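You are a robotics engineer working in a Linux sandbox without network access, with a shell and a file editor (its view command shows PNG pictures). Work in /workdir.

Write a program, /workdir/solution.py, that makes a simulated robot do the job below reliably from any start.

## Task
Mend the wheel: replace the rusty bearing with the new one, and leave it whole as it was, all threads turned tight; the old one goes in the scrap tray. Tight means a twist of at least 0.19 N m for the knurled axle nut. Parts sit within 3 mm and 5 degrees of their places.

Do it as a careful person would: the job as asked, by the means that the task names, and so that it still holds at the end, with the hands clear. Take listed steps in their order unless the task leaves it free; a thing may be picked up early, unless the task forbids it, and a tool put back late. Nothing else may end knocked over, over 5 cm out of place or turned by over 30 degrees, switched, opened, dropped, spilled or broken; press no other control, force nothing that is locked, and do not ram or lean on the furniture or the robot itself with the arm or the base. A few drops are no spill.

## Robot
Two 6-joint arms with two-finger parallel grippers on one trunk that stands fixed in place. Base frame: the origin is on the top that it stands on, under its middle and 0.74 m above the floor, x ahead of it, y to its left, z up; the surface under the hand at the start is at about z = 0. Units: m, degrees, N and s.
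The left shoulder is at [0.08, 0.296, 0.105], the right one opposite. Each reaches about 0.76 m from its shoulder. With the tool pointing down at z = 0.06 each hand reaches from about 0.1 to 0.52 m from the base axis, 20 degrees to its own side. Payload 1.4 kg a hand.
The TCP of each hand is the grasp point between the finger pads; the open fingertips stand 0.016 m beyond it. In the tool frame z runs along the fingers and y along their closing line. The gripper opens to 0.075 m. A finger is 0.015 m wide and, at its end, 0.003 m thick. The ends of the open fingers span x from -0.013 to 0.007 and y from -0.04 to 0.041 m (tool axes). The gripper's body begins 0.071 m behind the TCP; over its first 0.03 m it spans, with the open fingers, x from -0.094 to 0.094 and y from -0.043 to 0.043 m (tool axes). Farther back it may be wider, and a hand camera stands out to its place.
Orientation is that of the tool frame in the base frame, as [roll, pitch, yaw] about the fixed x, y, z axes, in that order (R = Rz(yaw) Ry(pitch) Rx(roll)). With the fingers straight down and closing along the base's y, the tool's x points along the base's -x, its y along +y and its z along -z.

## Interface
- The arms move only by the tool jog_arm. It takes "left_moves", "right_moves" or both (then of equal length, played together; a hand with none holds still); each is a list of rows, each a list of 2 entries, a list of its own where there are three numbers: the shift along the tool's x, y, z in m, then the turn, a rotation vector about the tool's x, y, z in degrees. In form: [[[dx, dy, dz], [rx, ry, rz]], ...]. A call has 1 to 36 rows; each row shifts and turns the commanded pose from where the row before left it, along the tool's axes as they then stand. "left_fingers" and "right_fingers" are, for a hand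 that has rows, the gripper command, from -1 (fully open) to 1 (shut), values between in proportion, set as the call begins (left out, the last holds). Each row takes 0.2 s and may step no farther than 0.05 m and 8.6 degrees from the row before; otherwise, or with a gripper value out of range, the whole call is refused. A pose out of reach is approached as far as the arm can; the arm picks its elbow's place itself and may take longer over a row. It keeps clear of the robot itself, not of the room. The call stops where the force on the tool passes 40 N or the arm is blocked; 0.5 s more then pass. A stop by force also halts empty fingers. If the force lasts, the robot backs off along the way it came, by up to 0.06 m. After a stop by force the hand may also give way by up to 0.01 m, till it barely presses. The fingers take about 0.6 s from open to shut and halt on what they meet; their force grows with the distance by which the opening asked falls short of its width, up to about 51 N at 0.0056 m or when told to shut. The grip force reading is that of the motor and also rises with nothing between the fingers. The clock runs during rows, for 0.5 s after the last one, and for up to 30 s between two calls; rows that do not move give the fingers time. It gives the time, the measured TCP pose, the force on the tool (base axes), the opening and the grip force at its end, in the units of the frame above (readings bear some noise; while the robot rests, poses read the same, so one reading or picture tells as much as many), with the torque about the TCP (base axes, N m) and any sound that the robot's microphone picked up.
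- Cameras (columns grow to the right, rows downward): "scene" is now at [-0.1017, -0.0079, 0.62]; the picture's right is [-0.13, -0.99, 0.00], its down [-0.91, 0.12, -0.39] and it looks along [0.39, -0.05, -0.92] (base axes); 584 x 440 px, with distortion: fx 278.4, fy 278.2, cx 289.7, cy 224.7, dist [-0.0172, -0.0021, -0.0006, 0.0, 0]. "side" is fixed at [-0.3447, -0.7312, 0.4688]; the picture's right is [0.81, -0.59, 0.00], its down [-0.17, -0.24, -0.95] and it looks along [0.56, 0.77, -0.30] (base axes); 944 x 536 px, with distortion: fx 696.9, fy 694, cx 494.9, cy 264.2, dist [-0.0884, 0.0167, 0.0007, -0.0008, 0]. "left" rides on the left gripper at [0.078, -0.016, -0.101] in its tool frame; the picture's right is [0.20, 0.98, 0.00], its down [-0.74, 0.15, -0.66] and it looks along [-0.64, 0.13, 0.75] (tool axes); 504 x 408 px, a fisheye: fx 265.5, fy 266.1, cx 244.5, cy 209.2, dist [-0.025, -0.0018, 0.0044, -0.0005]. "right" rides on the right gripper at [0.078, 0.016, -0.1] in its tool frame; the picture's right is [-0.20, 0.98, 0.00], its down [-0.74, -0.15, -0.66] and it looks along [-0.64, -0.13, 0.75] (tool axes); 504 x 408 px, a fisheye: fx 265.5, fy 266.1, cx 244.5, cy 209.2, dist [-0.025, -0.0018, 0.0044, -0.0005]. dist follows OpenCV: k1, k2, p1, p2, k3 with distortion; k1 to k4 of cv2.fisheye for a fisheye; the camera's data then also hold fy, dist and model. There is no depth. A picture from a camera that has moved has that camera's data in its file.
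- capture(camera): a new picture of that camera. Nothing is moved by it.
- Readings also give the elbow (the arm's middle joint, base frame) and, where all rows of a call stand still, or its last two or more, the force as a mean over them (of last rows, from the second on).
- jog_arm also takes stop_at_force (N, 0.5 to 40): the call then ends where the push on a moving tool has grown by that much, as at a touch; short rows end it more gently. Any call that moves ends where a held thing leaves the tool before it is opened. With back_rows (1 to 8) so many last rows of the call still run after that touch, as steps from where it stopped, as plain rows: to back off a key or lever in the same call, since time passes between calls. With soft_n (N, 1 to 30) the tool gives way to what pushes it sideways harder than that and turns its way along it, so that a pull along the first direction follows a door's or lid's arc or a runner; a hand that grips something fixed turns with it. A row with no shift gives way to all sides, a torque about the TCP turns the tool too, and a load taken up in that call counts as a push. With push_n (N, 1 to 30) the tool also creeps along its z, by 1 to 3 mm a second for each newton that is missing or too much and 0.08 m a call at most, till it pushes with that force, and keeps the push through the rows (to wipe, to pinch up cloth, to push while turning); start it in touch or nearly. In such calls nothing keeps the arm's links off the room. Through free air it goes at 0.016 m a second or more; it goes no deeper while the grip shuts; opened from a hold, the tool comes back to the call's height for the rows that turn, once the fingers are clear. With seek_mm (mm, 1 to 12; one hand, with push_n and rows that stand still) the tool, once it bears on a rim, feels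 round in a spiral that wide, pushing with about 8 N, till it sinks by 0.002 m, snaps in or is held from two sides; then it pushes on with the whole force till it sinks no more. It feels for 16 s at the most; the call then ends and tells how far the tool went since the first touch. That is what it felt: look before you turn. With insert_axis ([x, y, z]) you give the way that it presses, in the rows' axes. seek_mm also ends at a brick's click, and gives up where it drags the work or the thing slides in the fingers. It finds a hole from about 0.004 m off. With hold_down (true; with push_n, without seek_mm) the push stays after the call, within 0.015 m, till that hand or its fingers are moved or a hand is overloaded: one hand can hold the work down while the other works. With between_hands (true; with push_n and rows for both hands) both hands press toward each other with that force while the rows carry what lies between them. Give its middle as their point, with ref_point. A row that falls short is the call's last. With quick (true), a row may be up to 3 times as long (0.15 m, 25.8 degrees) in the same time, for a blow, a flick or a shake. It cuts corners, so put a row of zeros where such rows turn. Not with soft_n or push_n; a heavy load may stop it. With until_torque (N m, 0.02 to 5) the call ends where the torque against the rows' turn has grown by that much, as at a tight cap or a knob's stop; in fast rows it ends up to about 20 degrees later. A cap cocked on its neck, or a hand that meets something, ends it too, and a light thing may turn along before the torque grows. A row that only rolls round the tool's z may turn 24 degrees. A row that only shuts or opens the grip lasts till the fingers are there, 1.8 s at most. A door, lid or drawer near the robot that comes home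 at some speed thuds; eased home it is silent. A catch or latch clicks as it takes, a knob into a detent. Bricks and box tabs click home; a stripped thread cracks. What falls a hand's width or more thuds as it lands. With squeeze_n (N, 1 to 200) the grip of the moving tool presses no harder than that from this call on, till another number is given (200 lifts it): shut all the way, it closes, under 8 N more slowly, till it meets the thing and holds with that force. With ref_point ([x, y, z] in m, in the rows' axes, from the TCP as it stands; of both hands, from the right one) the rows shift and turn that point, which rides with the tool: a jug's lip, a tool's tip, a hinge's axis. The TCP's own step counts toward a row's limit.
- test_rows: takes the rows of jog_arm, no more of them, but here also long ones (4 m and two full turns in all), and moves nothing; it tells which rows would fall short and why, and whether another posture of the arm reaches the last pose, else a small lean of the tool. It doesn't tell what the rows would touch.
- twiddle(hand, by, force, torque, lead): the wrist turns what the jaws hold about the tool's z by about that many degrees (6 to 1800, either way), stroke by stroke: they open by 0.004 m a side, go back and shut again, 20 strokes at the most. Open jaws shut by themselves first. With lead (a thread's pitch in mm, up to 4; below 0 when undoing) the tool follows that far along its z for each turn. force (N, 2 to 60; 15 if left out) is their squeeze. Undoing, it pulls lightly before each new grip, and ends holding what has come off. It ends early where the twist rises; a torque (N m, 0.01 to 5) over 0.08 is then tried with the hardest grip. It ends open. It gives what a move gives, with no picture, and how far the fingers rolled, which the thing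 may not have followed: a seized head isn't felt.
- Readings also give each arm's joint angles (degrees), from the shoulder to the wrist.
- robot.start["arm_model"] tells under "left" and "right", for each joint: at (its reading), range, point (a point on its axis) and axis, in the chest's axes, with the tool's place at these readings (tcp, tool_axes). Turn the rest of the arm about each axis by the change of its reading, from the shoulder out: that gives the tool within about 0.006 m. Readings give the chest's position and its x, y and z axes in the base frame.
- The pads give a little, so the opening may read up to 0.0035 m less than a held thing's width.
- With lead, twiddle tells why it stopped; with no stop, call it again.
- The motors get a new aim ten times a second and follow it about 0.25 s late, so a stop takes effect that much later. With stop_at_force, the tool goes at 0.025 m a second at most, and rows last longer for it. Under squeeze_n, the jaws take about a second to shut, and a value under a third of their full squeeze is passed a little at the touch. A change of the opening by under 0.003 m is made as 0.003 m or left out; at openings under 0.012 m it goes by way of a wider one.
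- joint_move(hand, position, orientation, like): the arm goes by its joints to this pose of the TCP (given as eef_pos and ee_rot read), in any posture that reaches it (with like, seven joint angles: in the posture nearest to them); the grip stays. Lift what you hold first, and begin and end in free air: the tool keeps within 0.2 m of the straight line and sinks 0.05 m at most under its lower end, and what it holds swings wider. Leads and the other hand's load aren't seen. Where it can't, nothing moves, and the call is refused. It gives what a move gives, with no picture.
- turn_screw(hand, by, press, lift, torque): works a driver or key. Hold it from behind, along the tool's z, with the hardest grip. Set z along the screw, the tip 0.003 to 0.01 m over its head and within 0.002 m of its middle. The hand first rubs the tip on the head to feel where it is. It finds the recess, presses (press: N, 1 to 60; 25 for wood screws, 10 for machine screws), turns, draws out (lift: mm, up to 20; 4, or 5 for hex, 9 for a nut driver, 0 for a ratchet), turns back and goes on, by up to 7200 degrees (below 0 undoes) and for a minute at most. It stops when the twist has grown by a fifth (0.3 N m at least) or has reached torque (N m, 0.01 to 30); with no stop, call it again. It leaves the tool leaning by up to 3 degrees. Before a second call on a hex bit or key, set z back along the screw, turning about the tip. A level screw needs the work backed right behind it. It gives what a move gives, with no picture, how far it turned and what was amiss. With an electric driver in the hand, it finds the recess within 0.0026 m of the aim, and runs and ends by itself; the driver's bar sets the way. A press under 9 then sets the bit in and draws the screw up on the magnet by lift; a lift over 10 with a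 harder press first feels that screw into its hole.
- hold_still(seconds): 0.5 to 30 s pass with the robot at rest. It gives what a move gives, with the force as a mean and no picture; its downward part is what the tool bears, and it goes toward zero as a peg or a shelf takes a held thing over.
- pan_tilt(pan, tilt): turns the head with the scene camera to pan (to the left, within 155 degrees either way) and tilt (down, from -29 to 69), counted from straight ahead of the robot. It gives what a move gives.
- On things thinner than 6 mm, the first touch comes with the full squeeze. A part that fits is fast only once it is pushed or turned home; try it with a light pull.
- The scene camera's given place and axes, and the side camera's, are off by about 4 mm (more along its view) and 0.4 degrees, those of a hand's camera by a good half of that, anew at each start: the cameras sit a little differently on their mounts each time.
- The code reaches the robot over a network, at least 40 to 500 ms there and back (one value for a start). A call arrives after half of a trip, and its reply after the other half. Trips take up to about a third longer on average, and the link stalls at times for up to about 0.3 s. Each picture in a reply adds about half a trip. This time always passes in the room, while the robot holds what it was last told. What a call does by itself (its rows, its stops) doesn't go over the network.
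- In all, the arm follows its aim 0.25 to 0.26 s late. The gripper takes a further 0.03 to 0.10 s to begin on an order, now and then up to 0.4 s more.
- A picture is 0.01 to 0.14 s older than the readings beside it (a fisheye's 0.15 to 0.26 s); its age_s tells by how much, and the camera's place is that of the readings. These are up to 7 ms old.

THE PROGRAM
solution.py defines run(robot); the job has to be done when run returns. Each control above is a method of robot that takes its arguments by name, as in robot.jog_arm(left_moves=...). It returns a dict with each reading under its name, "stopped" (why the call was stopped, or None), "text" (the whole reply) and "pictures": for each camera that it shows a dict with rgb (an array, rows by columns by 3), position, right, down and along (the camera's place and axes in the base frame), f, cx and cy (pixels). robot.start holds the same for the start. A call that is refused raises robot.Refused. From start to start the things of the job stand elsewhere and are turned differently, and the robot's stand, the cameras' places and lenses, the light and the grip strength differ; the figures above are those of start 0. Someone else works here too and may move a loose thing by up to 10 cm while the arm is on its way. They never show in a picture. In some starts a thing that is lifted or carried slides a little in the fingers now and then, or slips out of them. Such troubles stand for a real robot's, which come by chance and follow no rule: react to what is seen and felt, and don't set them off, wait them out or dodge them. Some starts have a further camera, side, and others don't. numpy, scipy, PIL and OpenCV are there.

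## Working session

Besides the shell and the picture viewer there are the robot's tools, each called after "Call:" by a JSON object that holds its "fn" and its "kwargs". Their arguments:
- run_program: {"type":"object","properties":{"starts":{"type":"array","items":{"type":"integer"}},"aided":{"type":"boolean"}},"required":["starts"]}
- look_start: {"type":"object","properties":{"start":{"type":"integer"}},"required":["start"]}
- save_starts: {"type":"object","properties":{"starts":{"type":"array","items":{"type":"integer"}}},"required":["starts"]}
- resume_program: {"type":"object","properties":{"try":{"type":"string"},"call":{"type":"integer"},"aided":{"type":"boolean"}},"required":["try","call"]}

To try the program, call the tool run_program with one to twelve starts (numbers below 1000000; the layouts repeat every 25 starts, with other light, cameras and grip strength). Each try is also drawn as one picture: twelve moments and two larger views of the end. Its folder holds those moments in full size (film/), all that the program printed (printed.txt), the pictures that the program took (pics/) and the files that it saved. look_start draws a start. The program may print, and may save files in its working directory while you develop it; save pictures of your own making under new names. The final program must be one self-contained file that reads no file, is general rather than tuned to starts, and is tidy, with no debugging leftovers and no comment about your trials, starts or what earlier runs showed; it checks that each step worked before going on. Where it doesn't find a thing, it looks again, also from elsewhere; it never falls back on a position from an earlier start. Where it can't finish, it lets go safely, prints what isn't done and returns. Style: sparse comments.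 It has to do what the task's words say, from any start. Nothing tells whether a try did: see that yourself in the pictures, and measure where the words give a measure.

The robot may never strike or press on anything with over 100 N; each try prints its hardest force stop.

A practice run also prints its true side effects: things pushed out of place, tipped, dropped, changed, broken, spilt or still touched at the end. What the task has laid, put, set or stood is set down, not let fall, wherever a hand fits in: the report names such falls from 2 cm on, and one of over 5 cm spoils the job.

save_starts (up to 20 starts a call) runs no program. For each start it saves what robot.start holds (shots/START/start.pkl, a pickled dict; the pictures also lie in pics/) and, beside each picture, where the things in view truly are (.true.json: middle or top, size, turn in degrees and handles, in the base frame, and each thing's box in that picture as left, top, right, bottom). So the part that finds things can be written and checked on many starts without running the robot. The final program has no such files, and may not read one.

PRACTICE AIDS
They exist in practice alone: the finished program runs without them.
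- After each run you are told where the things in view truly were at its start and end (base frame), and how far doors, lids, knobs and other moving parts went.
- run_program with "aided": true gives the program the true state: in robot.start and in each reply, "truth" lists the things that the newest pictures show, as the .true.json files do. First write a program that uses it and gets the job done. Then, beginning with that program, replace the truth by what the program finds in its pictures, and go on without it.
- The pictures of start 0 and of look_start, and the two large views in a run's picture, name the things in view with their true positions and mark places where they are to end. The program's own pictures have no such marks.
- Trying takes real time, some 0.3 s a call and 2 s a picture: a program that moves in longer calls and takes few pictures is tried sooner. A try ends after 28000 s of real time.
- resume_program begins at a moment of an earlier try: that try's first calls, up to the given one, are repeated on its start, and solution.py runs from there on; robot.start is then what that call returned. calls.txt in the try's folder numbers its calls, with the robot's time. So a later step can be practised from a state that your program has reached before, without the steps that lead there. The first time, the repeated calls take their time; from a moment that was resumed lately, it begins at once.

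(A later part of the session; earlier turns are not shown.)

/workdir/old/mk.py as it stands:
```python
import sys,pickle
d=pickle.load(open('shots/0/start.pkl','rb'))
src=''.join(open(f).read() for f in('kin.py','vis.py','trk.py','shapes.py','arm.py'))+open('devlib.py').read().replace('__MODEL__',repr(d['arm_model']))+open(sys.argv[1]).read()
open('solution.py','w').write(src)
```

```bash
cd /workdir && ls && wc -l src/*.py && cat mk.py && cat src/a_geo.py src/b_parts.py
```

```text
a.txt
arm.py
b.txt
devlib.py
dv.py
ed.py
exp_keep.py
fing.py
fing2.py
kin.py
lst.py
m.png
m2.png
mk.py
mont.py
obs.pkl
old
pics
reach.py
rp.py
runs
shapes.py
shots
solution.py
src
start0
t_all.py
t_bias.py
t_keep.py
t_keep2.py
t_keep3.py
t_keep4.py
t_shape.py
t_survey.py
top.py
trk.py
vis.py
z1.py
   99 src/a_geo.py
  128 src/b_parts.py
  205 src/c_see.py
  270 src/d_arm.py
  671 src/e_job.py
  116 src/z_dev.py
 1489 total
"""mk.py final | dev [stop=N] [resume=runs/X/ckNN.pkl]"""
import sys,pickle,glob,base64
src=''.join(open(f).read() for f in sorted(glob.glob('src/[a-y]_*.py')))
if sys.argv[1]=='final':
    src=''.join(l for l in src.splitlines(True) if '#DEV' not in l)
else:
    o=dict(a.split('=') for a in sys.argv[2:]); res=None
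    if 'resume' in o:
        b=open(o['resume'],'rb').read(); res=base64.b64encode(b).decode(); print('call',pickle.loads(b)['calls'])
    src+=open('src/z_dev.py').read().replace('__MODEL__',repr(pickle.load(open('shots/0/start.pkl','rb'))['arm_model'])).replace('__RESUME__',repr(res)).replace('__STOP__',o.get('stop','None')).replace('__ONLY__',o.get('only','0')).replace('__UNDO__',o.get('undo','0'))
open('solution.py','w').write(src); compile(src,'solution.py','exec'); print(len(src.splitlines()),'lines')
"""Mends the sack truck wheel: strips the axle, swaps the rusty bearing and builds the stack up again."""
import cv2
import numpy as np
from scipy.spatial.transform import Rotation

UP = np.array([0.0, 0.0, 1.0])
LEVEL = np.array([1.0, 1.0, 0.0])
norm = np.linalg.norm


class Trouble(Exception):
    pass


class Slipped(Trouble):
    pass


# Geometry

def unit(v):
    return v / norm(v, axis=-1, keepdims=True)


def ramp(x, lo, hi):
    return np.clip((x - lo) / (hi - lo), 0, 1)


def rotv(v):
    return Rotation.from_rotvec(v).as_matrix()


def logr(R):
    return Rotation.from_matrix(R).as_rotvec()


def toward(heading):
    return np.array([np.cos(np.radians(heading)), np.sin(np.radians(heading)), 0.0])


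def frame(axis):
    x = unit(np.cross([0.0, 1.0, 0.0], axis) if abs(axis[1]) < 0.9 else np.cross(axis, UP))
    return np.column_stack([x, np.cross(axis, x), axis])


def tool(yaw, tilt):
    """Fingers down, the camera facing the heading yaw; tilt swings the fingers toward that heading."""
    return Rotation.from_euler('ZY', [yaw, 180 - tilt], degrees=True).as_matrix()


class Chain:
    def __init__(self, model, chest):
        self.used = [i for i, a in enumerate(model['axis']) if norm(a) > 0.5]
        self.at = np.radians(model['at'])[self.used]
        self.low, self.high = np.radians(model['range'])[self.used].T
        self.points = np.array(model['point'])[self.used] + chest
        self.axes = unit(np.array(model['axis'])[self.used])
        self.skews = [np.cross(np.eye(3), a) for a in self.axes]
        self.tcp = np.array(model['tcp']) + chest
        self.R = Rotation.from_matrix(np.array(model['tool_axes']).T).as_matrix()

    def links(self, q):
        """The tool's pose, and a point and the axis of each joint."""
        R, t, points, axes = np.eye(3), np.zeros(3), [], []
        for p, a, K, d in zip(self.points, self.axes, self.skews, q - self.at):
            points.append(R @ p + t)
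            axes.append(R @ a)
            S = np.eye(3) + np.sin(d) * K + (1 - np.cos(d)) * K @ K
            t = t + R @ (p - S @ p)
            R = R @ S
        return R @ self.tcp + t, R @ self.R, np.array(points), np.array(axes)

    def forward(self, q):
        p, R, points, axes = self.links(q)
        return p, R, np.vstack([np.cross(axes, p - points).T, axes.T])

    def guess(self, p, R):
        d = p - 0.15 * R[:, 2] - 0.044 * R[:, 0] - self.points[0]
        heading = np.arctan2(d[1], d[0])
        twist = (np.arctan2(-R[0, 1], R[1, 1]) - heading + np.pi) % (2 * np.pi) - np.pi
        return np.r_[heading * np.sign(self.axes[0, 2]), np.radians([10, 105, 55, 90]), twist * np.sign(self.axes[5, 2])]

    def inverse(self, p, R, q):
        """Joint angles near q for a pose, whatever the joints' ranges; None if it is beyond the arm."""
        weight = np.array([1, 1, 1, 0.2, 0.2, 0.2])
        for _ in range(30):
            here, axes, J = self.forward(q)
            e = np.r_[p - here, logr(R @ axes.T)] * weight
            if norm(e) < 1e-5:
                return q
            J = J * weight[:, None]
            dq = np.linalg.solve(J.T @ J + 1e-4 * np.eye(6), J.T @ e)
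            q = q + dq * min(1, 0.4 / np.abs(dq).max())
        return None

    def slack(self, q):
        return -np.inf if q is None else np.degrees(np.minimum(q - self.low, self.high - q).min())


# The parts

RED, DARK, STEEL, BLUE, GOLD, GREEN, RUST, NONE, OUTSIDE = range(9)


class Shape:
    """A turned part; its outline is given as (radius, height, material of the face that follows) in mm."""

    def __init__(self, *outline):
        points = np.array(outline, float)
        self.a = points[:, :2] / 1000
        self.b = np.roll(self.a, -1, axis=0)
        self.material = points[:, 2].astype(int)
        self.radius, self.height = self.a.max(0)

    def cast(self, o, d):
        (r0, z0), (r1, z1) = self.a.T, self.b.T
        flat = z1 == z0
        k = (r1 - r0) / np.where(flat, 1, z1 - z0)
        dz = np.where(np.abs(d[:, 2:]) < 1e-9, 1e-9, d[:, 2:])
        dd, od, oo = (d[:, :2] ** 2).sum(1, keepdims=True), d[:, :2] @ o[:2, None], o[:2] @ o[:2]
        m = r0 + k * (o[2] - z0)
        A, B, C = dd - (k * dz) ** 2, od - m * k * dz, oo - m * m
        with np.errstate(invalid='ignore', divide='ignore'):
            root = np.sqrt(B * B - A * C)
            best = np.full(A.shape, np.inf)
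            for t in ((-B - root) / A, (-B + root) / A):
                z = o[2] + t * dz
                best = np.where(~flat & (t > 0) & ((z - z0) * (z - z1) <= 0), np.minimum(best, t), best)
            t = (z0 - o[2]) / dz
            r = np.sqrt(oo + 2 * t * od + t * t * dd)
            best = np.where(flat & (t > 0) & ((r - r0) * (r - r1) <= 0), t, best)
        return best.min(1), self.material[best.argmin(1)]

    def contour(self, eye, spacing):
        """Points and tangents of its circles and of its flanks' outlines as seen from eye."""
        P, T = [], []
        for (r0, z0), (r1, z1) in zip(self.a, self.b):
            if r0 > 0:
                a = np.linspace(0, 2 * np.pi, int(np.clip(2 * np.pi * r0 / spacing, 16, 120)), endpoint=False)
                P.append(np.c_[r0 * np.cos(a), r0 * np.sin(a), np.full(len(a), z0)])
                T.append(np.c_[-np.sin(a), np.cos(a), 0 * a])
            if abs(z1 - z0) > 0.002 and r0 > 0:
                c = (r0 + (r1 - r0) / (z1 - z0) * (eye[2] - z0)) / (norm(eye[:2]) + 1e-9)
                for side in (-1, 1) if abs(c) < 1 else ():
                    a = np.arctan2(eye[1], eye[0]) + side * np.arccos(c)
                    p0, p1 = (np.array([r * np.cos(a), r * np.sin(a), z]) for r, z in ((r0, z0), (r1, z1)))
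                    n = int(abs(z1 - z0) / spacing) + 1
                    P.append(p0 + np.outer(np.arange(n) + 0.5, p1 - p0) / n)
                    T.append(np.tile(unit(p1 - p0), (n, 1)))
        return np.vstack(P), np.vstack(T)


class Body:
    """Shapes on one axis, each with the height of its foot."""

    def __init__(self, shapes, foot, axis=UP):
        self.shapes, self.foot, self.axis = shapes, np.array(foot, float), np.array(axis, float)
        self.middle = max((z + 0.75 * s.height for s, z in shapes if s is not AXLE), default=0.0)
        self.spread = np.zeros((5, 5))

    def at(self, z):
        return self.foot + z * self.axis

    @property
    def centre(self):
        return self.at(self.middle)

    @property
    def lean(self):
        return np.degrees(np.arccos(np.clip(self.axis[2], -1, 1)))

    def carried(self, p, R):
        return Body(self.shapes, p + R @ self.foot, R @ self.axis)

    def within(self, p, R):
        return self.carried(-R.T @ p, R.T)

    def cast(self, eye, d):
        F = frame(self.axis)
        t, m = map(np.array, zip(*(s.cast((eye - self.at(z)) @ F, d @ F) for s, z in self.shapes)))
        return t.min(0), m[t.argmin(0), np.arange(len(d))]

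    def contour(self, eye, spacing):
        F = frame(self.axis)
        found = [(*s.contour((eye - self.at(z)) @ F, spacing), z) for s, z in self.shapes]
        return np.vstack([P @ F.T + self.at(z) for P, _, z in found]), np.vstack([T @ F.T for _, T, _ in found])


class Part:
    """seat: height of its foot on the axle; the pads take it at the height grip, where it is so wide."""

    def __init__(self, name, shape, seat, grip, width, weight=0.0):
        self.name, self.shape, self.seat, self.grip, self.width, self.weight = name, shape, seat, grip, width, weight
        self.opening = min(width + 0.026, 0.075)

    def body(self, foot, axis=UP):
        return Body([(self.shape, 0.0)], foot, axis)


def ring(bore, radius, height, material):
    return Shape(*((r, z, material) for r, z in (
        (bore + 1, 0), (bore, 1), (bore, height - 1), (bore + 1, height),
        (radius - 1, height), (radius, height - 1), (radius, 1), (radius - 1, 0))))


AXLE = Shape((0, 143, STEEL), (5, 143, NONE), (5, 128, STEEL), (8, 128, NONE), (8, 119, NONE), (10, 117, NONE),
             (10, 34, NONE), (0, 34, NONE))
STAND = Shape((0, 34, GREEN), (18, 34, GREEN), (18, 8, GREEN), (48, 8, GREEN), (48, 0, GREEN), (0, 0, GREEN))
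BEARING = Shape((10.5, 0, NONE), (10.5, 15, NONE), (11.2, 16, STEEL), (13, 16, BLUE), (18, 16, STEEL), (20.2, 16, NONE),
                (21, 15, NONE), (21, 0, STEEL))
RUSTY = Part('rusty bearing', ring(10.5, 21, 16, RUST), 0.034, 0.0085, 0.041)
SPARE = Part('new bearing', BEARING, 0.034, 0.009, 0.041)
WHEEL = Part('wheel', Shape(
    (21.5, 49, RED), (21.5, 56, RED), (27, 56, RED), (27, 31, RED), (55, 31, RED), (55, 46, RED), (61, 46, DARK),
    (72, 47, DARK), (78.5, 41, DARK), (80, 28, DARK), (78.5, 15, DARK), (72, 9, DARK), (61, 10, RED), (55, 10, RED),
    (55, 25, RED), (27, 25, RED), (27, 0, RED), (21.5, 0, RED), (21.5, 7, RED), (14, 7, RED), (14, 49, RED)),
    0.043, 0.043, 0.053, weight=5.2)
OUTER = Part('outer bearing', BEARING, 0.092, 0.0155, 0.041)
COLLAR = Part('collar', ring(10.4, 15.8, 10, DARK), 0.108, 0.009, 0.031)
NUT = Part('nut', Shape((8.7, 0, GOLD), (8.7, 16, GOLD), (19.1, 16, GOLD), (19.8, 15.3, GOLD), (19.8, 4, GOLD), (16, 4, GOLD),
                        (16, 0, GOLD)), 0.119, 0.011, 0.039)
CAP = Part('cap', Shape((0, 18, RED), (11.8, 18, RED), (14.8, 15, RED), (14.8, 0, RED), (0, 0, RED)), 0.135, 0.0115, 0.029)
PITCH = 0.0015
TRAY_HALF, TRAY_RIM, TRAY_FLOOR = np.array([0.07, 0.05]), 0.036, 0.004
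LEAFLET_HALF, LEAFLET_DEPTH, LEAFLET_TOP, LEAFLET_SLOPE = 0.21, 0.2, 0.265, np.radians(63)
```

```bash
cd /workdir && cat src/d_arm.py
```

```text
# The arms

STILL = [[0, 0, 0], [0, 0, 0]]
WIDEST = 0.075
STIFFNESS = np.array([80.0, 80, 80, 40, 10, 10])
LAG = np.array([0, 0, 0, 0.5, 0.5, 0.5])
PAD = np.array([-0.002, 0, 0.01])
# The hand in tool axes, in mm; a finger's y counts from its inner face.
FINGER = np.array([(5, 0, 16), (5, 3, 16), (-4.4, 0, 16), (-4.4, 3, 16), (7, 0, -11), (7, 7, -11), (-28, 0, -11),
                   (-28, 7, -11), (7, 16, -32), (-46, 0, -32), (-46, 16, -32), (7, 25, -54), (-64, 25, -54),
                   (7, 0, -71), (7, 25, -71), (-79, 0, -71), (-79, 25, -71)]) / 1000
FINGERTIP = np.array([(6.9, 5.4, -6), (4.9, 3, 16), (4.9, 0, 16), (-4.4, 0, 16), (-18.2, 0, 0)]) / 1000
RAIL = np.array([(7, y, z) for y in (-50, 50) for z in (-64, -110)]) / 1000
HAND_BALLS = np.array([(*(34 * toward(a) + [-44, 0, -88]), 18) for a in range(0, 360, 45)]
                      + [(-44, 0, z, 45) for z in (-130, -180, -230)] + [(75, 0, -112, 32), (30, 0, -125, 20)]) / 1000


def pinch(part, tilt):
    """The part in tool axes, as a hand with that tilt should hold it."""
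    axis = tool(0, tilt).T @ UP
    return part.body(PAD - part.grip * axis, axis)


def tilt_of(hold):
    return np.degrees(np.arctan2(-hold.axis[0], -hold.axis[2]))


def stand(hold, foot, R):
    """The tool pose near R that stands what is held upright on foot."""
    R = rotv(np.cross(R @ hold.axis, UP)) @ R
    return foot - R @ hold.foot, R


def eased(length, step):
    """Shares of a way, row by row, with a soft start and end."""
    n = int(np.ceil(length / step - 1e-6))
    paces = np.array([0.5] + [1] * (n - 1) + [0.4, 0.1] if n > 1 else [1])
    return np.cumsum(paces) / paces.sum()


def on_finger(points, gap, side):
    return (points + [0, gap / 2, 0]) * [1, side, 1]


class Arm:
    """Poses are true ones: they come from the read joints plus offsets that the hand camera learns, site by site."""

    def __init__(self, robot, name):
        self.robot, self.name = robot, name
        self.chain = Chain(robot.start['arm_model'][name], np.array(robot.start['chest position']))
        self.base = self.chain.points[0] * LEVEL
        self.offset = np.radians([0, 0.5, 0.5, 1.0, 0, 0])
        self.spread = np.diag(np.radians([2.5, 1.2, 1.2, 2.5, 2.0, 2.0]) ** 2)
        self.site, self.sites = 'axle', {}
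        self.friction = np.radians([[0.35, 0.7, 0.65, 0.6, 0.55, 0.46], [0.43, 1.0, 1.0, 0.5, 0.64, 0.54]])
        self.gain, self.camera_shift = 1.0, np.zeros(3)
        self.part = self.hold = None
        self.load, self.heard = 0.0, ''
        self.read(robot.start)
        self.aim = self.lead = self.learnt_at = self.q

    def read(self, reply):
        value = {key[len(self.name) + 1:]: np.array(v) for key, v in reply.items() if key.startswith(self.name + '_')}
        self.reading = value['eef_pos'], Rotation.from_euler('xyz', value['ee_rot'], degrees=True).as_matrix()
        self.q = self.chain.inverse(*self.reading, np.radians(value['joint angles'])[self.chain.used])
        self.gap, self.twist = float(value['finger_gap']), value['moment'][2]
        self.heard += ' '.join(line for line in reply.get('text', '').split('\n') if 'heard' in line)
        self.reply = reply  #DEV

    @property
    def pose(self):
        return self.chain.forward(self.q + self.offset)[:2]

    @property
    def held(self):
        return self.hold.carried(*self.pose)

    def heading(self, p):
        return np.degrees(np.arctan2(p[1] - self.base[1], p[0] - self.base[0]))

    def perch(self, heading, radius=0.21):
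        return self.base + radius * toward(heading) + 0.213 * UP, tool(heading, 14)

    def solve(self, pose, near=None):
        q = self.chain.inverse(*pose, self.chain.guess(*pose) if near is None else near + self.offset)
        return None if q is None else q - self.offset

    def slack(self, *poses):
        return min(self.chain.slack(self.solve(pose)) for pose in poses)

    def balls(self, q, gap=None):
        """The wrist, the hand and, unless a gap is given, what it holds, as balls (x, y, z, radius)."""
        fingers = np.vstack([on_finger(FINGER, gap or self.gap, side) for side in (-1, 1)])
        balls = [HAND_BALLS, np.c_[fingers, np.full(len(fingers), 0.001)]]
        if self.part and not gap:
            r = self.part.shape.height / 2
            rim = np.array([toward(a) for a in range(0, 360, 30)]) @ frame(self.hold.axis).T
            balls.append(np.c_[self.hold.at(r) + rim * (self.part.shape.radius - 0.8 * r), np.full(len(rim), r)])
        balls = np.vstack(balls)
        p, R, points, axes = self.chain.links(q + self.offset)
        motor = points[4] + 0.04 * axes[4] * np.sign(axes[4] @ (points[4] - points[5]))
        return np.vstack([np.c_[p + balls[:, :3] @ R.T, balls[:, 3]], np.c_[[points[3], motor], [0.04, 0.036]]])

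    def passes(self, path):
        """Whether the robot would follow these joint positions without meeting itself."""
        aim = self.aim
        rows = [row for q in path for row in self.rows_to(q, np.inf)]
        self.aim = aim
        return 'short' not in self.robot.test_rows(**{self.name + '_moves': rows})['text']

    def anchor(self):
        """Makes the commanded pose a known one."""
        p, R = self.reading
        self.aim = self.lead = self.q
        angles = Rotation.from_matrix(R).as_euler('xyz', degrees=True)
        self.read(self.robot.joint_move(hand=self.name, position=p.tolist(), orientation=angles.tolist()))

    def jog(self, rows, opening=None, **options):
        """Returns whether the rows ran out, rather than ending on the torque asked for."""
        if opening is not None:
            options[self.name + '_fingers'] = float(np.clip(1 - 2 * opening / WIDEST, -1, 1))
        reply = self.robot.jog_arm(**{self.name + '_moves': rows}, **options)
        self.read(reply)
        stop = reply['stopped'] or ''
        note(self, reply)  #DEV
        if stop or 'out of reach' in reply['text']:
            self.aim = self.lead = self.q
        if self.part and self.gap < self.part.width - 0.008:
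            raise Slipped(f'the {self.part.name} slipped out')
        if (stop and 'torque grew' not in stop) or 'out of reach' in reply['text']:
            raise Trouble(stop or f'the {self.name} arm fell short')
        return not stop

    def fingers(self, opening):
        self.jog([STILL] * 2, opening)

    def rows_to(self, aim, scale):
        (p0, R0), (p, R) = self.chain.forward(self.aim)[:2], self.chain.forward(aim)[:2]
        shift, turn = R0.T @ (p - p0), np.degrees(logr(R0.T @ R))
        if norm(shift) > 0.049 * scale or norm(turn) > 8.5 * scale:
            return self.rows_to((self.aim + aim) / 2, scale) + self.rows_to(aim, scale)
        self.aim = aim
        return [[shift.tolist(), turn.tolist()]]

    def drive(self, path, push=0.0, free=0.0, **options):
        """Follows joint positions; the aims lead by the joints' friction, lag and sag. Free moves teach the friction."""
        if any(self.chain.slack(q) < -4 for q in path):
            raise Trouble(f'the {self.name} arm cannot reach that far')
        rows, last, way = [], self.q, np.zeros(6)
        q0 = self.q  #DEV
        for q in [*path, path[-1]]:
            step = q - last
            moving = np.abs(step) > np.radians(0.025)
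            way = np.where(moving, step + way * (way * step > 0), way)
            last = np.where(moving, q, last)
            self.lead = np.where(moving, q + np.where(step > 0, self.friction[0], -self.friction[1]), self.lead)
            sag = self.chain.forward(q)[2][2] * (self.load - push) / STIFFNESS
            aim = np.clip(self.lead + sag + LAG * step, self.chain.low + 0.003, self.chain.high - 0.003)
            rows += self.rows_to(aim, 3 if options.get('quick') else 1)
        rows.append(STILL)
        finished = all(self.jog(rows[i:i + 36], **options) for i in range(0, len(rows), 36))
        DRIVES.append((self.name, DEV['clock'], q0, path[-1], way, self.aim, self.q, free, self.load, push, self.friction, finished, self.part and self.part.name))  #DEV
        if free:
            short = np.clip(path[-1] - self.q, -0.01, 0.01) * free
            self.friction = np.clip(self.friction + [short * (way > 0), -short * (way < 0)], 0.001, 0.03)
        return finished

    def follow(self, poses, **options):
        path = [self.q]
        for pose in poses:
            path.append(self.solve(pose, path[-1]))
            if path[-1] is None:
                raise Trouble(f'the {self.name} arm cannot reach that far')
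        return self.drive(path[1:], **options)

    def move(self, pose, step=0.015, **options):
        (p0, R0), (p, R) = self.pose, pose
        turn = logr(R0.T @ R)
        shares = eased(max(norm(p - p0) / step, np.degrees(norm(turn)) / 4), 1)
        return self.follow([(p0 + s * (p - p0), R0 @ rotv(s * turn)) for s in shares], **options)

    def settle(self, pose, within=0.001, **options):
        """Moves through free air, and again until the hand is that close to the pose."""
        self.move(pose, free=0.5, **options)
        for _ in range(3):
            log('  settle', (self.pose[0] - pose[0]) * 1000, np.degrees(logr(self.pose[1] @ pose[1].T)))  #DEV
            if norm((self.pose[0] - pose[0]) * [1, 1, 0.5]) < within:
                break
            self.move(pose, free=0.8)

    def rise(self, height, **options):
        """Goes straight up, as far toward that height of the TCP as the arm reaches."""
        p, R = self.pose
        for z in np.arange(height, p[2], -0.01):
            if self.chain.slack(self.solve((p * LEVEL + z * UP, R), self.q)) > 1:
                return self.move((p * LEVEL + z * UP, R), **options)

    def let_go(self, opening):
        self.part = self.hold = None
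        self.load, self.lead = 0.0, self.q
        self.jog(self.rows_to(self.q, 1))
        self.fingers(opening)

    def hand_view(self, pic):
        """The picture with its camera in tool axes."""
        view, (p, R) = View(pic, self.gain), self.reading
        view.carry(self.camera_shift - R.T @ p, R.T)
        return view

    def glance(self):
        return self.hand_view(self.robot.capture(camera=self.name)['pictures'][self.name])

    def look(self):
        view = self.glance()
        for side in (-1, 1):
            finger = on_finger(FINGER, self.gap, side)
            view.hide(finger[:8])
            view.hide(finger[4:])
        view.hide(RAIL)
        view.carry(*self.pose)
        return view

    def check_camera(self, views):
        """Learns from the open grey fingers where the camera really sits, and its colour cast."""
        view, steps = views[-1], np.arange(-13, 13.1, 0.25)
        shifts = np.stack(np.meshgrid(steps, steps), -1).reshape(-1, 2)
        glow = np.mean([np.log(np.maximum(v.rgb[..., 0] - 0.5 * v.rgb[..., 2], 0) + 15) for v in views], axis=0)
        found, slopes, backs = [], [], []
        for side in (-1, 1):
            corners, counts = on_finger(FINGERTIP, self.gap, side), (14, 3, 4, 12)
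            T = np.repeat(np.diff(corners, axis=0), counts, axis=0)
            P = np.repeat(corners[:-1], counts, axis=0) + T * np.concatenate([(np.arange(n) + 0.5) / n for n in counts])[:, None]
            uv = view.project(P)
            n = unit(view.project(P + 0.01 * T) - uv)[:, ::-1] * [-side, side]
            outside, inside = (view.sample(uv + shifts[:, None] + s * n, glow) for s in (1, -1))
            found.append(shifts[np.clip(outside - inside, -0.3, 0.5).mean(1).argmax()])
            tip = on_finger(np.array([0.004, 0.001, 0.01]), self.gap, side)
            slopes.append((view.project(tip + 1e-5 * np.eye(3)) - view.project(tip)).T / 1e-5)
            backs += [on_finger(np.array([0.007, y, z]), self.gap, side) for y in (0.008, 0.014) for z in (-0.04, -0.05, -0.06)]
        J, found = np.vstack(slopes), np.concatenate(found)
        shift = np.linalg.lstsq(J, found, rcond=None)[0]
        log(self.name, 'camera', shift * 1000, 'res %.2f' % np.abs(J @ shift - found).max())  #DEV
        if np.abs(J @ shift - found).max() < 1.5:
            self.camera_shift = -shift
        greys = [v.sample(view.project(np.array([backs])))[0] for v in views]
        self.gain = balance(np.median(np.vstack(greys), axis=0), 0.0)

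    def work_at(self, site):
        if site != self.site:
            self.sites[self.site] = self.offset, self.spread, self.learnt_at
            self.offset, self.spread, self.learnt_at = self.sites.get(site, self.sites[self.site])
            self.site = site

    def learn(self, seen, known, play=0.0002):
        """Shifts the offsets so that what was seen lies where it is known to be, within play; returns it in that place."""
        gone = np.degrees(np.abs(self.q - self.learnt_at))
        spread = self.spread + np.diag(np.radians(0.05 + 0.1 * np.tanh(gone) + 0.008 * gone.max()) ** 2)
        noise = seen.spread + np.diag(np.square([play, play, 0.0002, 0.003, 0.003]))
        seen, start = seen.within(*self.pose), self.offset
        for _ in range(3):
            p, R, J = self.chain.forward(self.q + self.offset)
            body = seen.carried(p, R)
            H = np.vstack([J[:3] + np.cross(J[3:].T, body.centre - p).T, np.cross(J[3:].T, body.axis).T[:2]])
            miss = np.r_[known.centre - body.centre, (known.axis - body.axis)[:2]]
            K = spread @ H.T @ np.linalg.inv(H @ spread @ H.T + noise)
            self.offset = start + K @ (miss + H @ (self.offset - start))
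        self.spread, self.learnt_at = (np.eye(6) - K @ H) @ spread, self.q
        return seen.carried(*self.pose)
```

```bash
cd /workdir && sed -n 1,340p src/e_job.py
```

```text
# The job

CLEAR, HOVER = 0.16, 0.07
TILT_PLAY = 8
THREAD_TOP = 0.128
FOUND = 0.42


class Job:
    def __init__(self, robot):
        self.robot = robot
        self.left, self.right = Arm(robot, 'left'), Arm(robot, 'right')
        self.stack = [RUSTY, WHEEL, OUTER, COLLAR, NUT, CAP]
        self.place = {}
        self.axle = self.tray = self.leaflet = None
        self.tilt, self.posture, self.floor = {}, {}, {}
        self.stroke = 0
        self.pan = 0

    # Keeping clear

    def clearance(self, balls, skip=()):
        """The least distance of the balls from the things around; these are upright, rounded boxes."""
        blocks = [(0 * UP, 0, (0, 0), 0.055, 0.075)]
        blocks += [(arm.base, 0, (0, 0), 0.057, 0.16) for arm in (self.left, self.right)]
        blocks += [(foot, 0, (0, 0), part.shape.radius, foot[2] + part.shape.height)
                   for part, foot in self.place.items() if part not in skip]
        if self.axle is not None and AXLE not in skip:
            blocks += [(self.axle, 0, (0, 0), 0.07, 0.008), (self.axle, 0, (0, 0), 0.012, AXLE.height)]
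        if self.tray:
            middle, yaw = self.tray
            blocks += [(middle + TRAY_HALF[i % 2] * toward(yaw + 90 * i), yaw + 90 * i, (0, TRAY_HALF[1 - i % 2]), 0.005, TRAY_RIM)
                       for i in range(4)]
        P = balls[:, :3]
        post = -0.31 * np.maximum(P[:, 2:] - 0.09, 0) * toward(self.pan)
        distances = [self.off_leaflet(P) - 0.012, norm(P * LEVEL - post, axis=1) - 0.03]
        for middle, yaw, half, radius, top in blocks:
            beside = norm(np.maximum(np.abs((P - middle) @ np.c_[toward(yaw), toward(yaw + 90)]) - half, 0), axis=1) - radius
            above = P[:, 2] - top
            distances.append(np.hypot(np.maximum(beside, 0), np.maximum(above, 0)) + np.minimum(np.maximum(beside, above), 0))
        return (np.min(distances, axis=0) - balls[:, 3]).min()

    def off_leaflet(self, P):
        if not self.leaflet:
            return np.ones(len(P))
        edge, yaw = self.leaflet
        behind, along, z = (P - edge) @ toward(yaw), (P - edge) @ toward(yaw + 90), P[:, 2]
        ahead = z * np.cos(LEAFLET_SLOPE) - behind * np.sin(LEAFLET_SLOPE)
        return np.max([ahead, np.abs(along) - LEAFLET_HALF, z - LEAFLET_TOP, behind - LEAFLET_DEPTH], axis=0)

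    def route(self, arm, pose):
        """Joint positions on the first way to the pose that keeps clear of everything, else on the clearest."""
        goal = arm.solve(pose)
        if arm.chain.slack(goal) < 0:
            raise Trouble(f'the {arm.name} arm cannot reach that far')
        a, b = arm.heading(arm.pose[0]), arm.heading(pose[0])
        detours = [[arm.perch(h, r) for h in headings]
                   for headings in ([(a + b) / 2], [a], [b], [a, b]) for r in (0.21, 0.17, 0.26)]
        best = -np.inf, None
        for detour in [[]] + detours:
            corners = np.array([arm.q, *map(arm.solve, detour), goal])
            far = np.r_[0, np.cumsum(np.abs(np.diff(corners, axis=0)).max(1) + 1e-6)]
            path = np.array([np.interp(far[-1] * eased(np.degrees(far[-1]), 5.5), far, joint) for joint in corners.T]).T
            room = [min(self.clearance(b), (b[:, 2] - b[:, 3]).min() - 0.02) for b in map(arm.balls, (arm.q, *path))]
            if min(room) > best[0]:
                best = min(room), path
            if min(room) > min(0.022, room[0], room[-1]) - 0.003:
                break
        log('route', arm.name, pose[0] * 1000, 'vias', len(detour), 'room %.0f' % (best[0] * 1000))  #DEV
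        return list(best[1])

    def travel(self, arm, pose, **options):
        arm.drive(self.route(arm, pose), free=0.4, **options)

    def rest(self, arm):
        self.travel(arm, arm.perch(60 if arm is self.left else 0))

    def turn_head(self, pan):
        self.robot.pan_tilt(pan=pan, tilt=66)
        self.pan = pan

    def postures(self, arm, hold, foot, opening, lift, skip=(), yaws=range(-130, 131, 10)):
        """Orientations in which the hand can stand there and rise by lift, as (merit, room, R), the best first."""
        found = []
        for yaw in yaws:
            R = stand(hold, foot, tool(arm.heading(foot) + yaw, tilt_of(hold)))[1]
            joints = [arm.solve(stand(hold, foot + z * UP, R)) for z in (0, lift)]
            slack = min(map(arm.chain.slack, joints))
            if slack > 2:
                room = min(self.clearance(arm.balls(q, opening), skip) for q in joints)
                found.append((min(room, 0.025) + 0.0004 * min(slack, 12) - 0.00002 * abs(yaw), room, R))
        return sorted(found, key=lambda option: -option[0])

    def best_posture(self, arm, hold, foot, *more):
        for _, _, R in self.postures(arm, hold, foot, *more):
            return R
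        raise Trouble(f'the {arm.name} hand cannot get to {foot.round(2)}')

    def approach(self, arm, part):
        """The best grip on a loose part that the arm can get to with some play, as (hold, R, room)."""
        foot, options = self.place[part], []
        for more in (0, -6, 6, -14, 15, 30):
            hold = pinch(part, self.tilt[arm.name] + more)
            cost = 0.0005 * abs(more) + 0.02 * (abs(more) > TILT_PLAY)
            options += [(merit - cost, hold, R, room) for merit, room, R in self.postures(arm, hold, foot, part.opening, HOVER, [part])]
        for _, hold, R, room in sorted(options, key=lambda option: -option[0])[:60]:
            shifts = [z * UP + 0.005 * toward(a) for z in (HOVER, HOVER / 2, 0) for a in range(0, 360, 90)]
            joints = [arm.solve(stand(hold, foot + shift, R)) for shift in shifts]
            if room > 0.002 and min(map(arm.chain.slack, joints)) > 0:
                way = np.linspace(arm.solve(arm.perch(arm.heading(foot) / 2)), joints[0], 10)
                log('  try tilt %.0f yaw %.0f room %.0f' % (tilt_of(hold), np.degrees(np.arctan2(-R[0, 1], R[1, 1])) - arm.heading(foot), room * 1000))  #DEV
                if arm.passes([*np.linspace(arm.q, way[0], 8)[1:-1], *way, *joints, joints[-1] + arm.offset]):
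                    return hold, R, room
        raise Trouble(f'the {arm.name} hand cannot get to the {part.name}')

    # Finding things

    def overview(self, pan=0):
        self.turn_head(pan)
        pic = self.robot.capture(camera='scene')['pictures']['scene']
        table = Plan(View(pic), 0.2 * toward(pan), 0.25, 0.01)
        return View(pic, balance(np.median(table.rgb[table.seen > 0], axis=0), WOOD))

    def survey(self):
        for pan in (0, -30, 30):
            view = self.overview(pan)
            score, foot = Plan(view, 0.25 * toward(pan) + 0.09 * UP, 0.45, 0.002).rounds(WHEEL.shape, 1)[0]
            if score > 0.45 and self.axle is None:
                self.axle = foot
            self.see_tray(view, 0.25 * toward(pan), 0.55)
            if self.axle is not None and self.tray:
                break
        else:
            raise Trouble('the wheel and the scrap tray were not both found')
        self.place = {part: self.axle + part.seat * UP for part in self.stack}
        self.map_table(self.right, view)
        behind = Plan(view, np.array([self.axle[0] + 0.52, self.axle[1], 0]), 0.5, 0.005)
        score, middle, yaw = behind.oblong(STEEL, (0.015, LEAFLET_HALF), (0.03, 0, 0.03), range(-44, 45, 2))
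        if score > 0.45:
            self.leaflet = middle - 0.015 * toward(yaw), yaw
        for foot in self.candidates(view, SPARE, self.axle, 0.5)[:1]:
            self.place[SPARE] = foot
        log('survey', self.axle * 1000, self.tray, self.leaflet, self.place.get(SPARE))  #DEV

    def map_table(self, arm, view):
        """Notes where the table beside the arm is bare."""
        plan = Plan(view, arm.base + 0.15 * toward(60), 0.35, 0.004)
        colour = tint(cv2.blur(plan.rgb, (3, 3)))
        wood = np.median(colour[(plan.seen > 0) & (np.abs(colour - WOOD) < 0.2).all(-1)], axis=0)
        self.floor[arm.name] = plan, (np.abs(colour - wood) < 0.075).all(-1)

    def see_tray(self, view, near, half):
        plan = Plan(view, near * LEVEL + 0.034 * UP, half, 0.004)
        score, middle, yaw = plan.oblong(GOLD, TRAY_HALF, (0.02,) * 3, range(0, 180, 6))
        log('  tray %.2f' % score, middle * 1000, yaw)  #DEV
        if score > 0.4:
            self.tray = middle, yaw
        return score > 0.4

    def in_tray(self, foot):
        middle, yaw = self.tray
        return (np.abs((foot - middle) @ np.c_[toward(yaw), toward(yaw + 90)]) < TRAY_HALF - 0.005).all()

    def candidates(self, view, part, near, half):
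        """Places on the table that look like the part and are not taken by something else."""
        plan = Plan(view, near * LEVEL + 0.85 * part.shape.height * UP, half, 0.002)
        others = [foot * LEVEL for other, foot in self.place.items() if other is not part] + [self.axle]
        return [foot for score, foot in plan.rounds(part.shape, 5)
                if score > 0.12 and norm(foot - others, axis=1).min() > 0.025 and self.off_leaflet(foot[None])[0] > 0]

    def assembly(self, without=None):
        shapes = [(part.shape, self.place[part][2]) for part in self.stack if part is not without]
        return Body([(AXLE, 0.0)] + shapes, self.axle)

    def surroundings(self, arm):
        return [Body([(STAND, 0.0)], self.axle)] + ([arm.held] if arm.part else [])

    def sight_axle(self, arm, wide=False):
        """Corrects the arm by what is on the axle."""
        view, seen = arm.look(), self.assembly()
        if wide:
            seen.foot = Plan(view, self.axle + 0.09 * UP, 0.16, 0.002).rounds(WHEEL.shape, 1)[0][1]
        quality = track(view, seen, self.surroundings(arm), reaches=(24, 12, 6, 3, 2, 2)[0 if wide else 1:], lean=6)
        log_fit('axle', quality, seen, self.assembly())  #DEV
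        if quality > FOUND:
            arm.learn(seen, self.assembly())
        return quality > FOUND

    def sight_on_axle(self, arm, part, heights):
        """Looks for the part at about these heights on the axle; notes where it is."""
        view, below = arm.look(), self.assembly(without=part)
        for z in heights:
            seen, base = part.body(self.axle + z * UP), self.assembly(without=part)
            if WHEEL in self.stack and part is not WHEEL and track(view, base, [seen]) > FOUND:
                log_fit('base', 1, base, below)  #DEV
                seen = part.body(base.at(z), base.axis)
            else:
                base = below
            quality = track(view, seen, [base, *self.surroundings(arm)], loose=0.004, lean=2)
            foot = frame(base.axis).T @ (seen.centre - base.foot) - seen.middle * UP
            log('  on axle', part.name, 'q=%.2f' % quality, foot * 1000, 'seat', part.seat * 1000, 'lean %.1f' % seen.lean)  #DEV
            if quality > FOUND and norm(foot[:2]) < 0.007:
                if abs(foot[2] - part.seat) < (0.0025 if base is not below else 0.004):
                    foot = part.seat * UP
                self.place[part] = self.axle + max(foot[2], part.seat) * UP
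                if part not in self.stack:
                    self.stack.append(part)
                return True
        return False

    def sight_loose(self, arm, part, near):
        """Looks for the part on the table; notes where it is, and corrects the arm's height and lean by it."""
        view = arm.look()
        for foot in sorted(self.candidates(view, part, near, 0.22)[:3], key=lambda foot: norm(foot - near) > 0.03):
            level = TRAY_FLOOR * self.in_tray(foot)
            seen = part.body(foot + level * UP)
            quality = track(view, seen, lean=3)
            log_fit(part.name, quality, seen, part.body(near))  #DEV
            if quality > FOUND and abs(seen.foot[2]) < 0.025 and seen.lean < 12:
                seen = arm.learn(seen, part.body(seen.centre * LEVEL + level * UP), play=0.1)
                self.place[part] = seen.centre * LEVEL + level * UP
                return True
        return False

    def search(self, arm, part, near):
        """Looks for a part that is not where it was thought to be, from more and more places."""
        if part in self.stack:
            self.stack.remove(part)
        self.place.pop(part, None)
        if norm((near - self.axle)[:2]) < 0.09 and part.seat >= max([0] + [other.seat for other in self.stack]):
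            self.over_axle(arm)
            if self.sight_on_axle(arm, part, (part.seat, part.seat + 0.008, 0.112, THREAD_TOP)):
                return
        arm.work_at('table')
        if self.peer(arm, part, near):
            return
        self.rest(arm)
        spots = self.candidates(self.overview(arm.heading(near) * 0.4), part, near, 0.45)[:3]
        for spot in spots + [near + r * toward(a) for r in (0.14, 0.28) for a in range(0, 360, 60)]:
            if self.peer(arm, part, spot):
                return
        raise Trouble(f'the {part.name} was not found')

    def peer(self, arm, part, spot):
        heading, radius = arm.heading(spot), np.clip(norm((spot - arm.base)[:2]), 0.17, 0.4)
        for z, tilt in ((0.11, 5), (0.15, 10), (0.2, 20)):
            pose = arm.base + radius * toward(heading) + z * UP, tool(heading, tilt)
            if abs(heading) < 125 and pose[0][1] > -0.42 and arm.slack(pose) > 2 and self.clearance(arm.balls(arm.solve(pose))) > 0.025:
                self.travel(arm, pose)
                return self.sight_loose(arm, part, spot * LEVEL)
        return False

    def parking_spot(self, arm, part):
        """The nearest bare piece of table that leaves room for the part and the hand."""
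        plan, bare = self.floor[arm.name]
        reach = part.shape.radius + 0.02
        share = plan.mean(bare, norm(level_grid(reach, plan.step), axis=-1) < reach).ravel()
        best = -np.inf, None
        for heading in range(20, 116, 5):
            for radius in (0.24, 0.27, 0.3, 0.21, 0.33):
                foot = arm.base + radius * toward(heading)
                q = arm.solve(stand(arm.hold, foot, tool(heading, tilt_of(arm.hold))))
                if arm.chain.slack(q) < 5:
                    continue
                hand = arm.balls(q, part.opening)
                room = min(self.clearance(hand) - 0.025, self.clearance(np.r_[foot, part.shape.radius][None]) - 0.04)
                score = min(room, 0) + 0.1 * min(share[norm(plan.points - foot, axis=-1).argmin()] - 0.97, 0)
                if score >= 0:
                    return foot
                best = max(best, (score, foot), key=lambda option: option[0])
        return best[1]

    # Taking and putting

    def at_axle(self, arm, hold, z, turn=0.0):
        return stand(hold, self.axle + z * UP, rotv(np.radians(turn) * UP) @ self.posture[arm.name])

    def over_axle(self, arm, **options):
        arm.work_at('axle')
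        tips = max([AXLE.height] + [self.place[part][2] + part.shape.height for part in self.stack]) + 0.02
        hold, z = (arm.hold, CLEAR) if arm.part else (pinch(COLLAR, self.tilt[arm.name]), tips)
        self.travel(arm, self.at_axle(arm, hold, z), **options)

    def close_on(self, arm, part, foot):
        """Shuts the fingers on the part; a wrong width shows that they missed it."""
        arm.fingers(0)
        log('  grip', part.name, 'gap %.1f' % (arm.gap * 1000), arm.reply[arm.name + '_grasp_force'], true_place(arm, part))  #DEV
        if abs(arm.gap - part.width) > 0.004:
            arm.fingers(part.opening)
            return False
        hold = part.body(foot).within(*arm.pose)
        axis = unit(hold.axis * [1, 0, 1])
        arm.part, arm.hold = part, part.body(hold.at(part.grip) * [1, 0, 1] - part.grip * axis, axis)
        return True

    def check_hold(self, arm):
        """Looks whether the part has shifted in the fingers."""
        seen = arm.held
        quality = track(arm.look(), seen, reaches=(12, 6, 3, 2, 2), loose=0.004, lean=4)
        log_fit('hold', quality, seen.within(*arm.pose), arm.hold)  #DEV
        if quality > FOUND:
            sure = 1 / (1 + np.degrees(np.sqrt(seen.spread[3, 3] + seen.spread[4, 4])) ** 2 / 4)
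            seen = seen.within(*arm.pose)
            turned = np.degrees(norm(seen.axis - arm.hold.axis))
            axis = unit((arm.hold.axis + (1 if turned > 6 else sure) * (seen.axis - arm.hold.axis)) * [1, 0, 1])
            arm.hold = arm.part.body(seen.centre - seen.middle * axis, axis)

    def take_off(self, arm, part):
        hold = pinch(part, self.tilt[arm.name])
        self.over_axle(arm, opening=WIDEST)
        if not self.sight_axle(arm) or not self.sight_on_axle(arm, part, (self.place[part][2], THREAD_TOP, 0.112)):
            return self.search(arm, part, self.axle)
        z = self.place[part][2]
        arm.move(self.at_axle(arm, hold, z + 0.022), step=0.012, free=0.4)
        self.sight_axle(arm)
        for higher in (0, 0.003, -0.003):
            arm.move(self.at_axle(arm, hold, z + higher), step=0.006, opening=part.opening)
            if self.close_on(arm, part, self.place[part]):
                break
        else:
            raise Trouble(f'the fingers missed the {part.name}')
        if part is NUT:
            self.unscrew(arm)
        arm.load = part.weight
        self.stack.remove(part)
        del self.place[part]
        arm.move(self.at_axle(arm, arm.hold, CLEAR), step=0.008)
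        if arm.held.foot[2] < AXLE.height + 0.003:
            raise Trouble(f'the {part.name} is stuck on the axle')

    def pick_up(self, arm, part):
        arm.work_at('table')
        was = self.place[part]
        if norm(was) < 0.22:
            self.turn_head(50 if arm is self.left else -50)
        hold, R, room = self.approach(arm, part)
        self.travel(arm, stand(hold, was + HOVER * UP, R), opening=WIDEST)
        if not self.sight_loose(arm, part, was):
            return self.search(arm, part, was)
        if norm(self.place[part] - was) > np.clip(room - 0.01, 0.008, 0.025):
```

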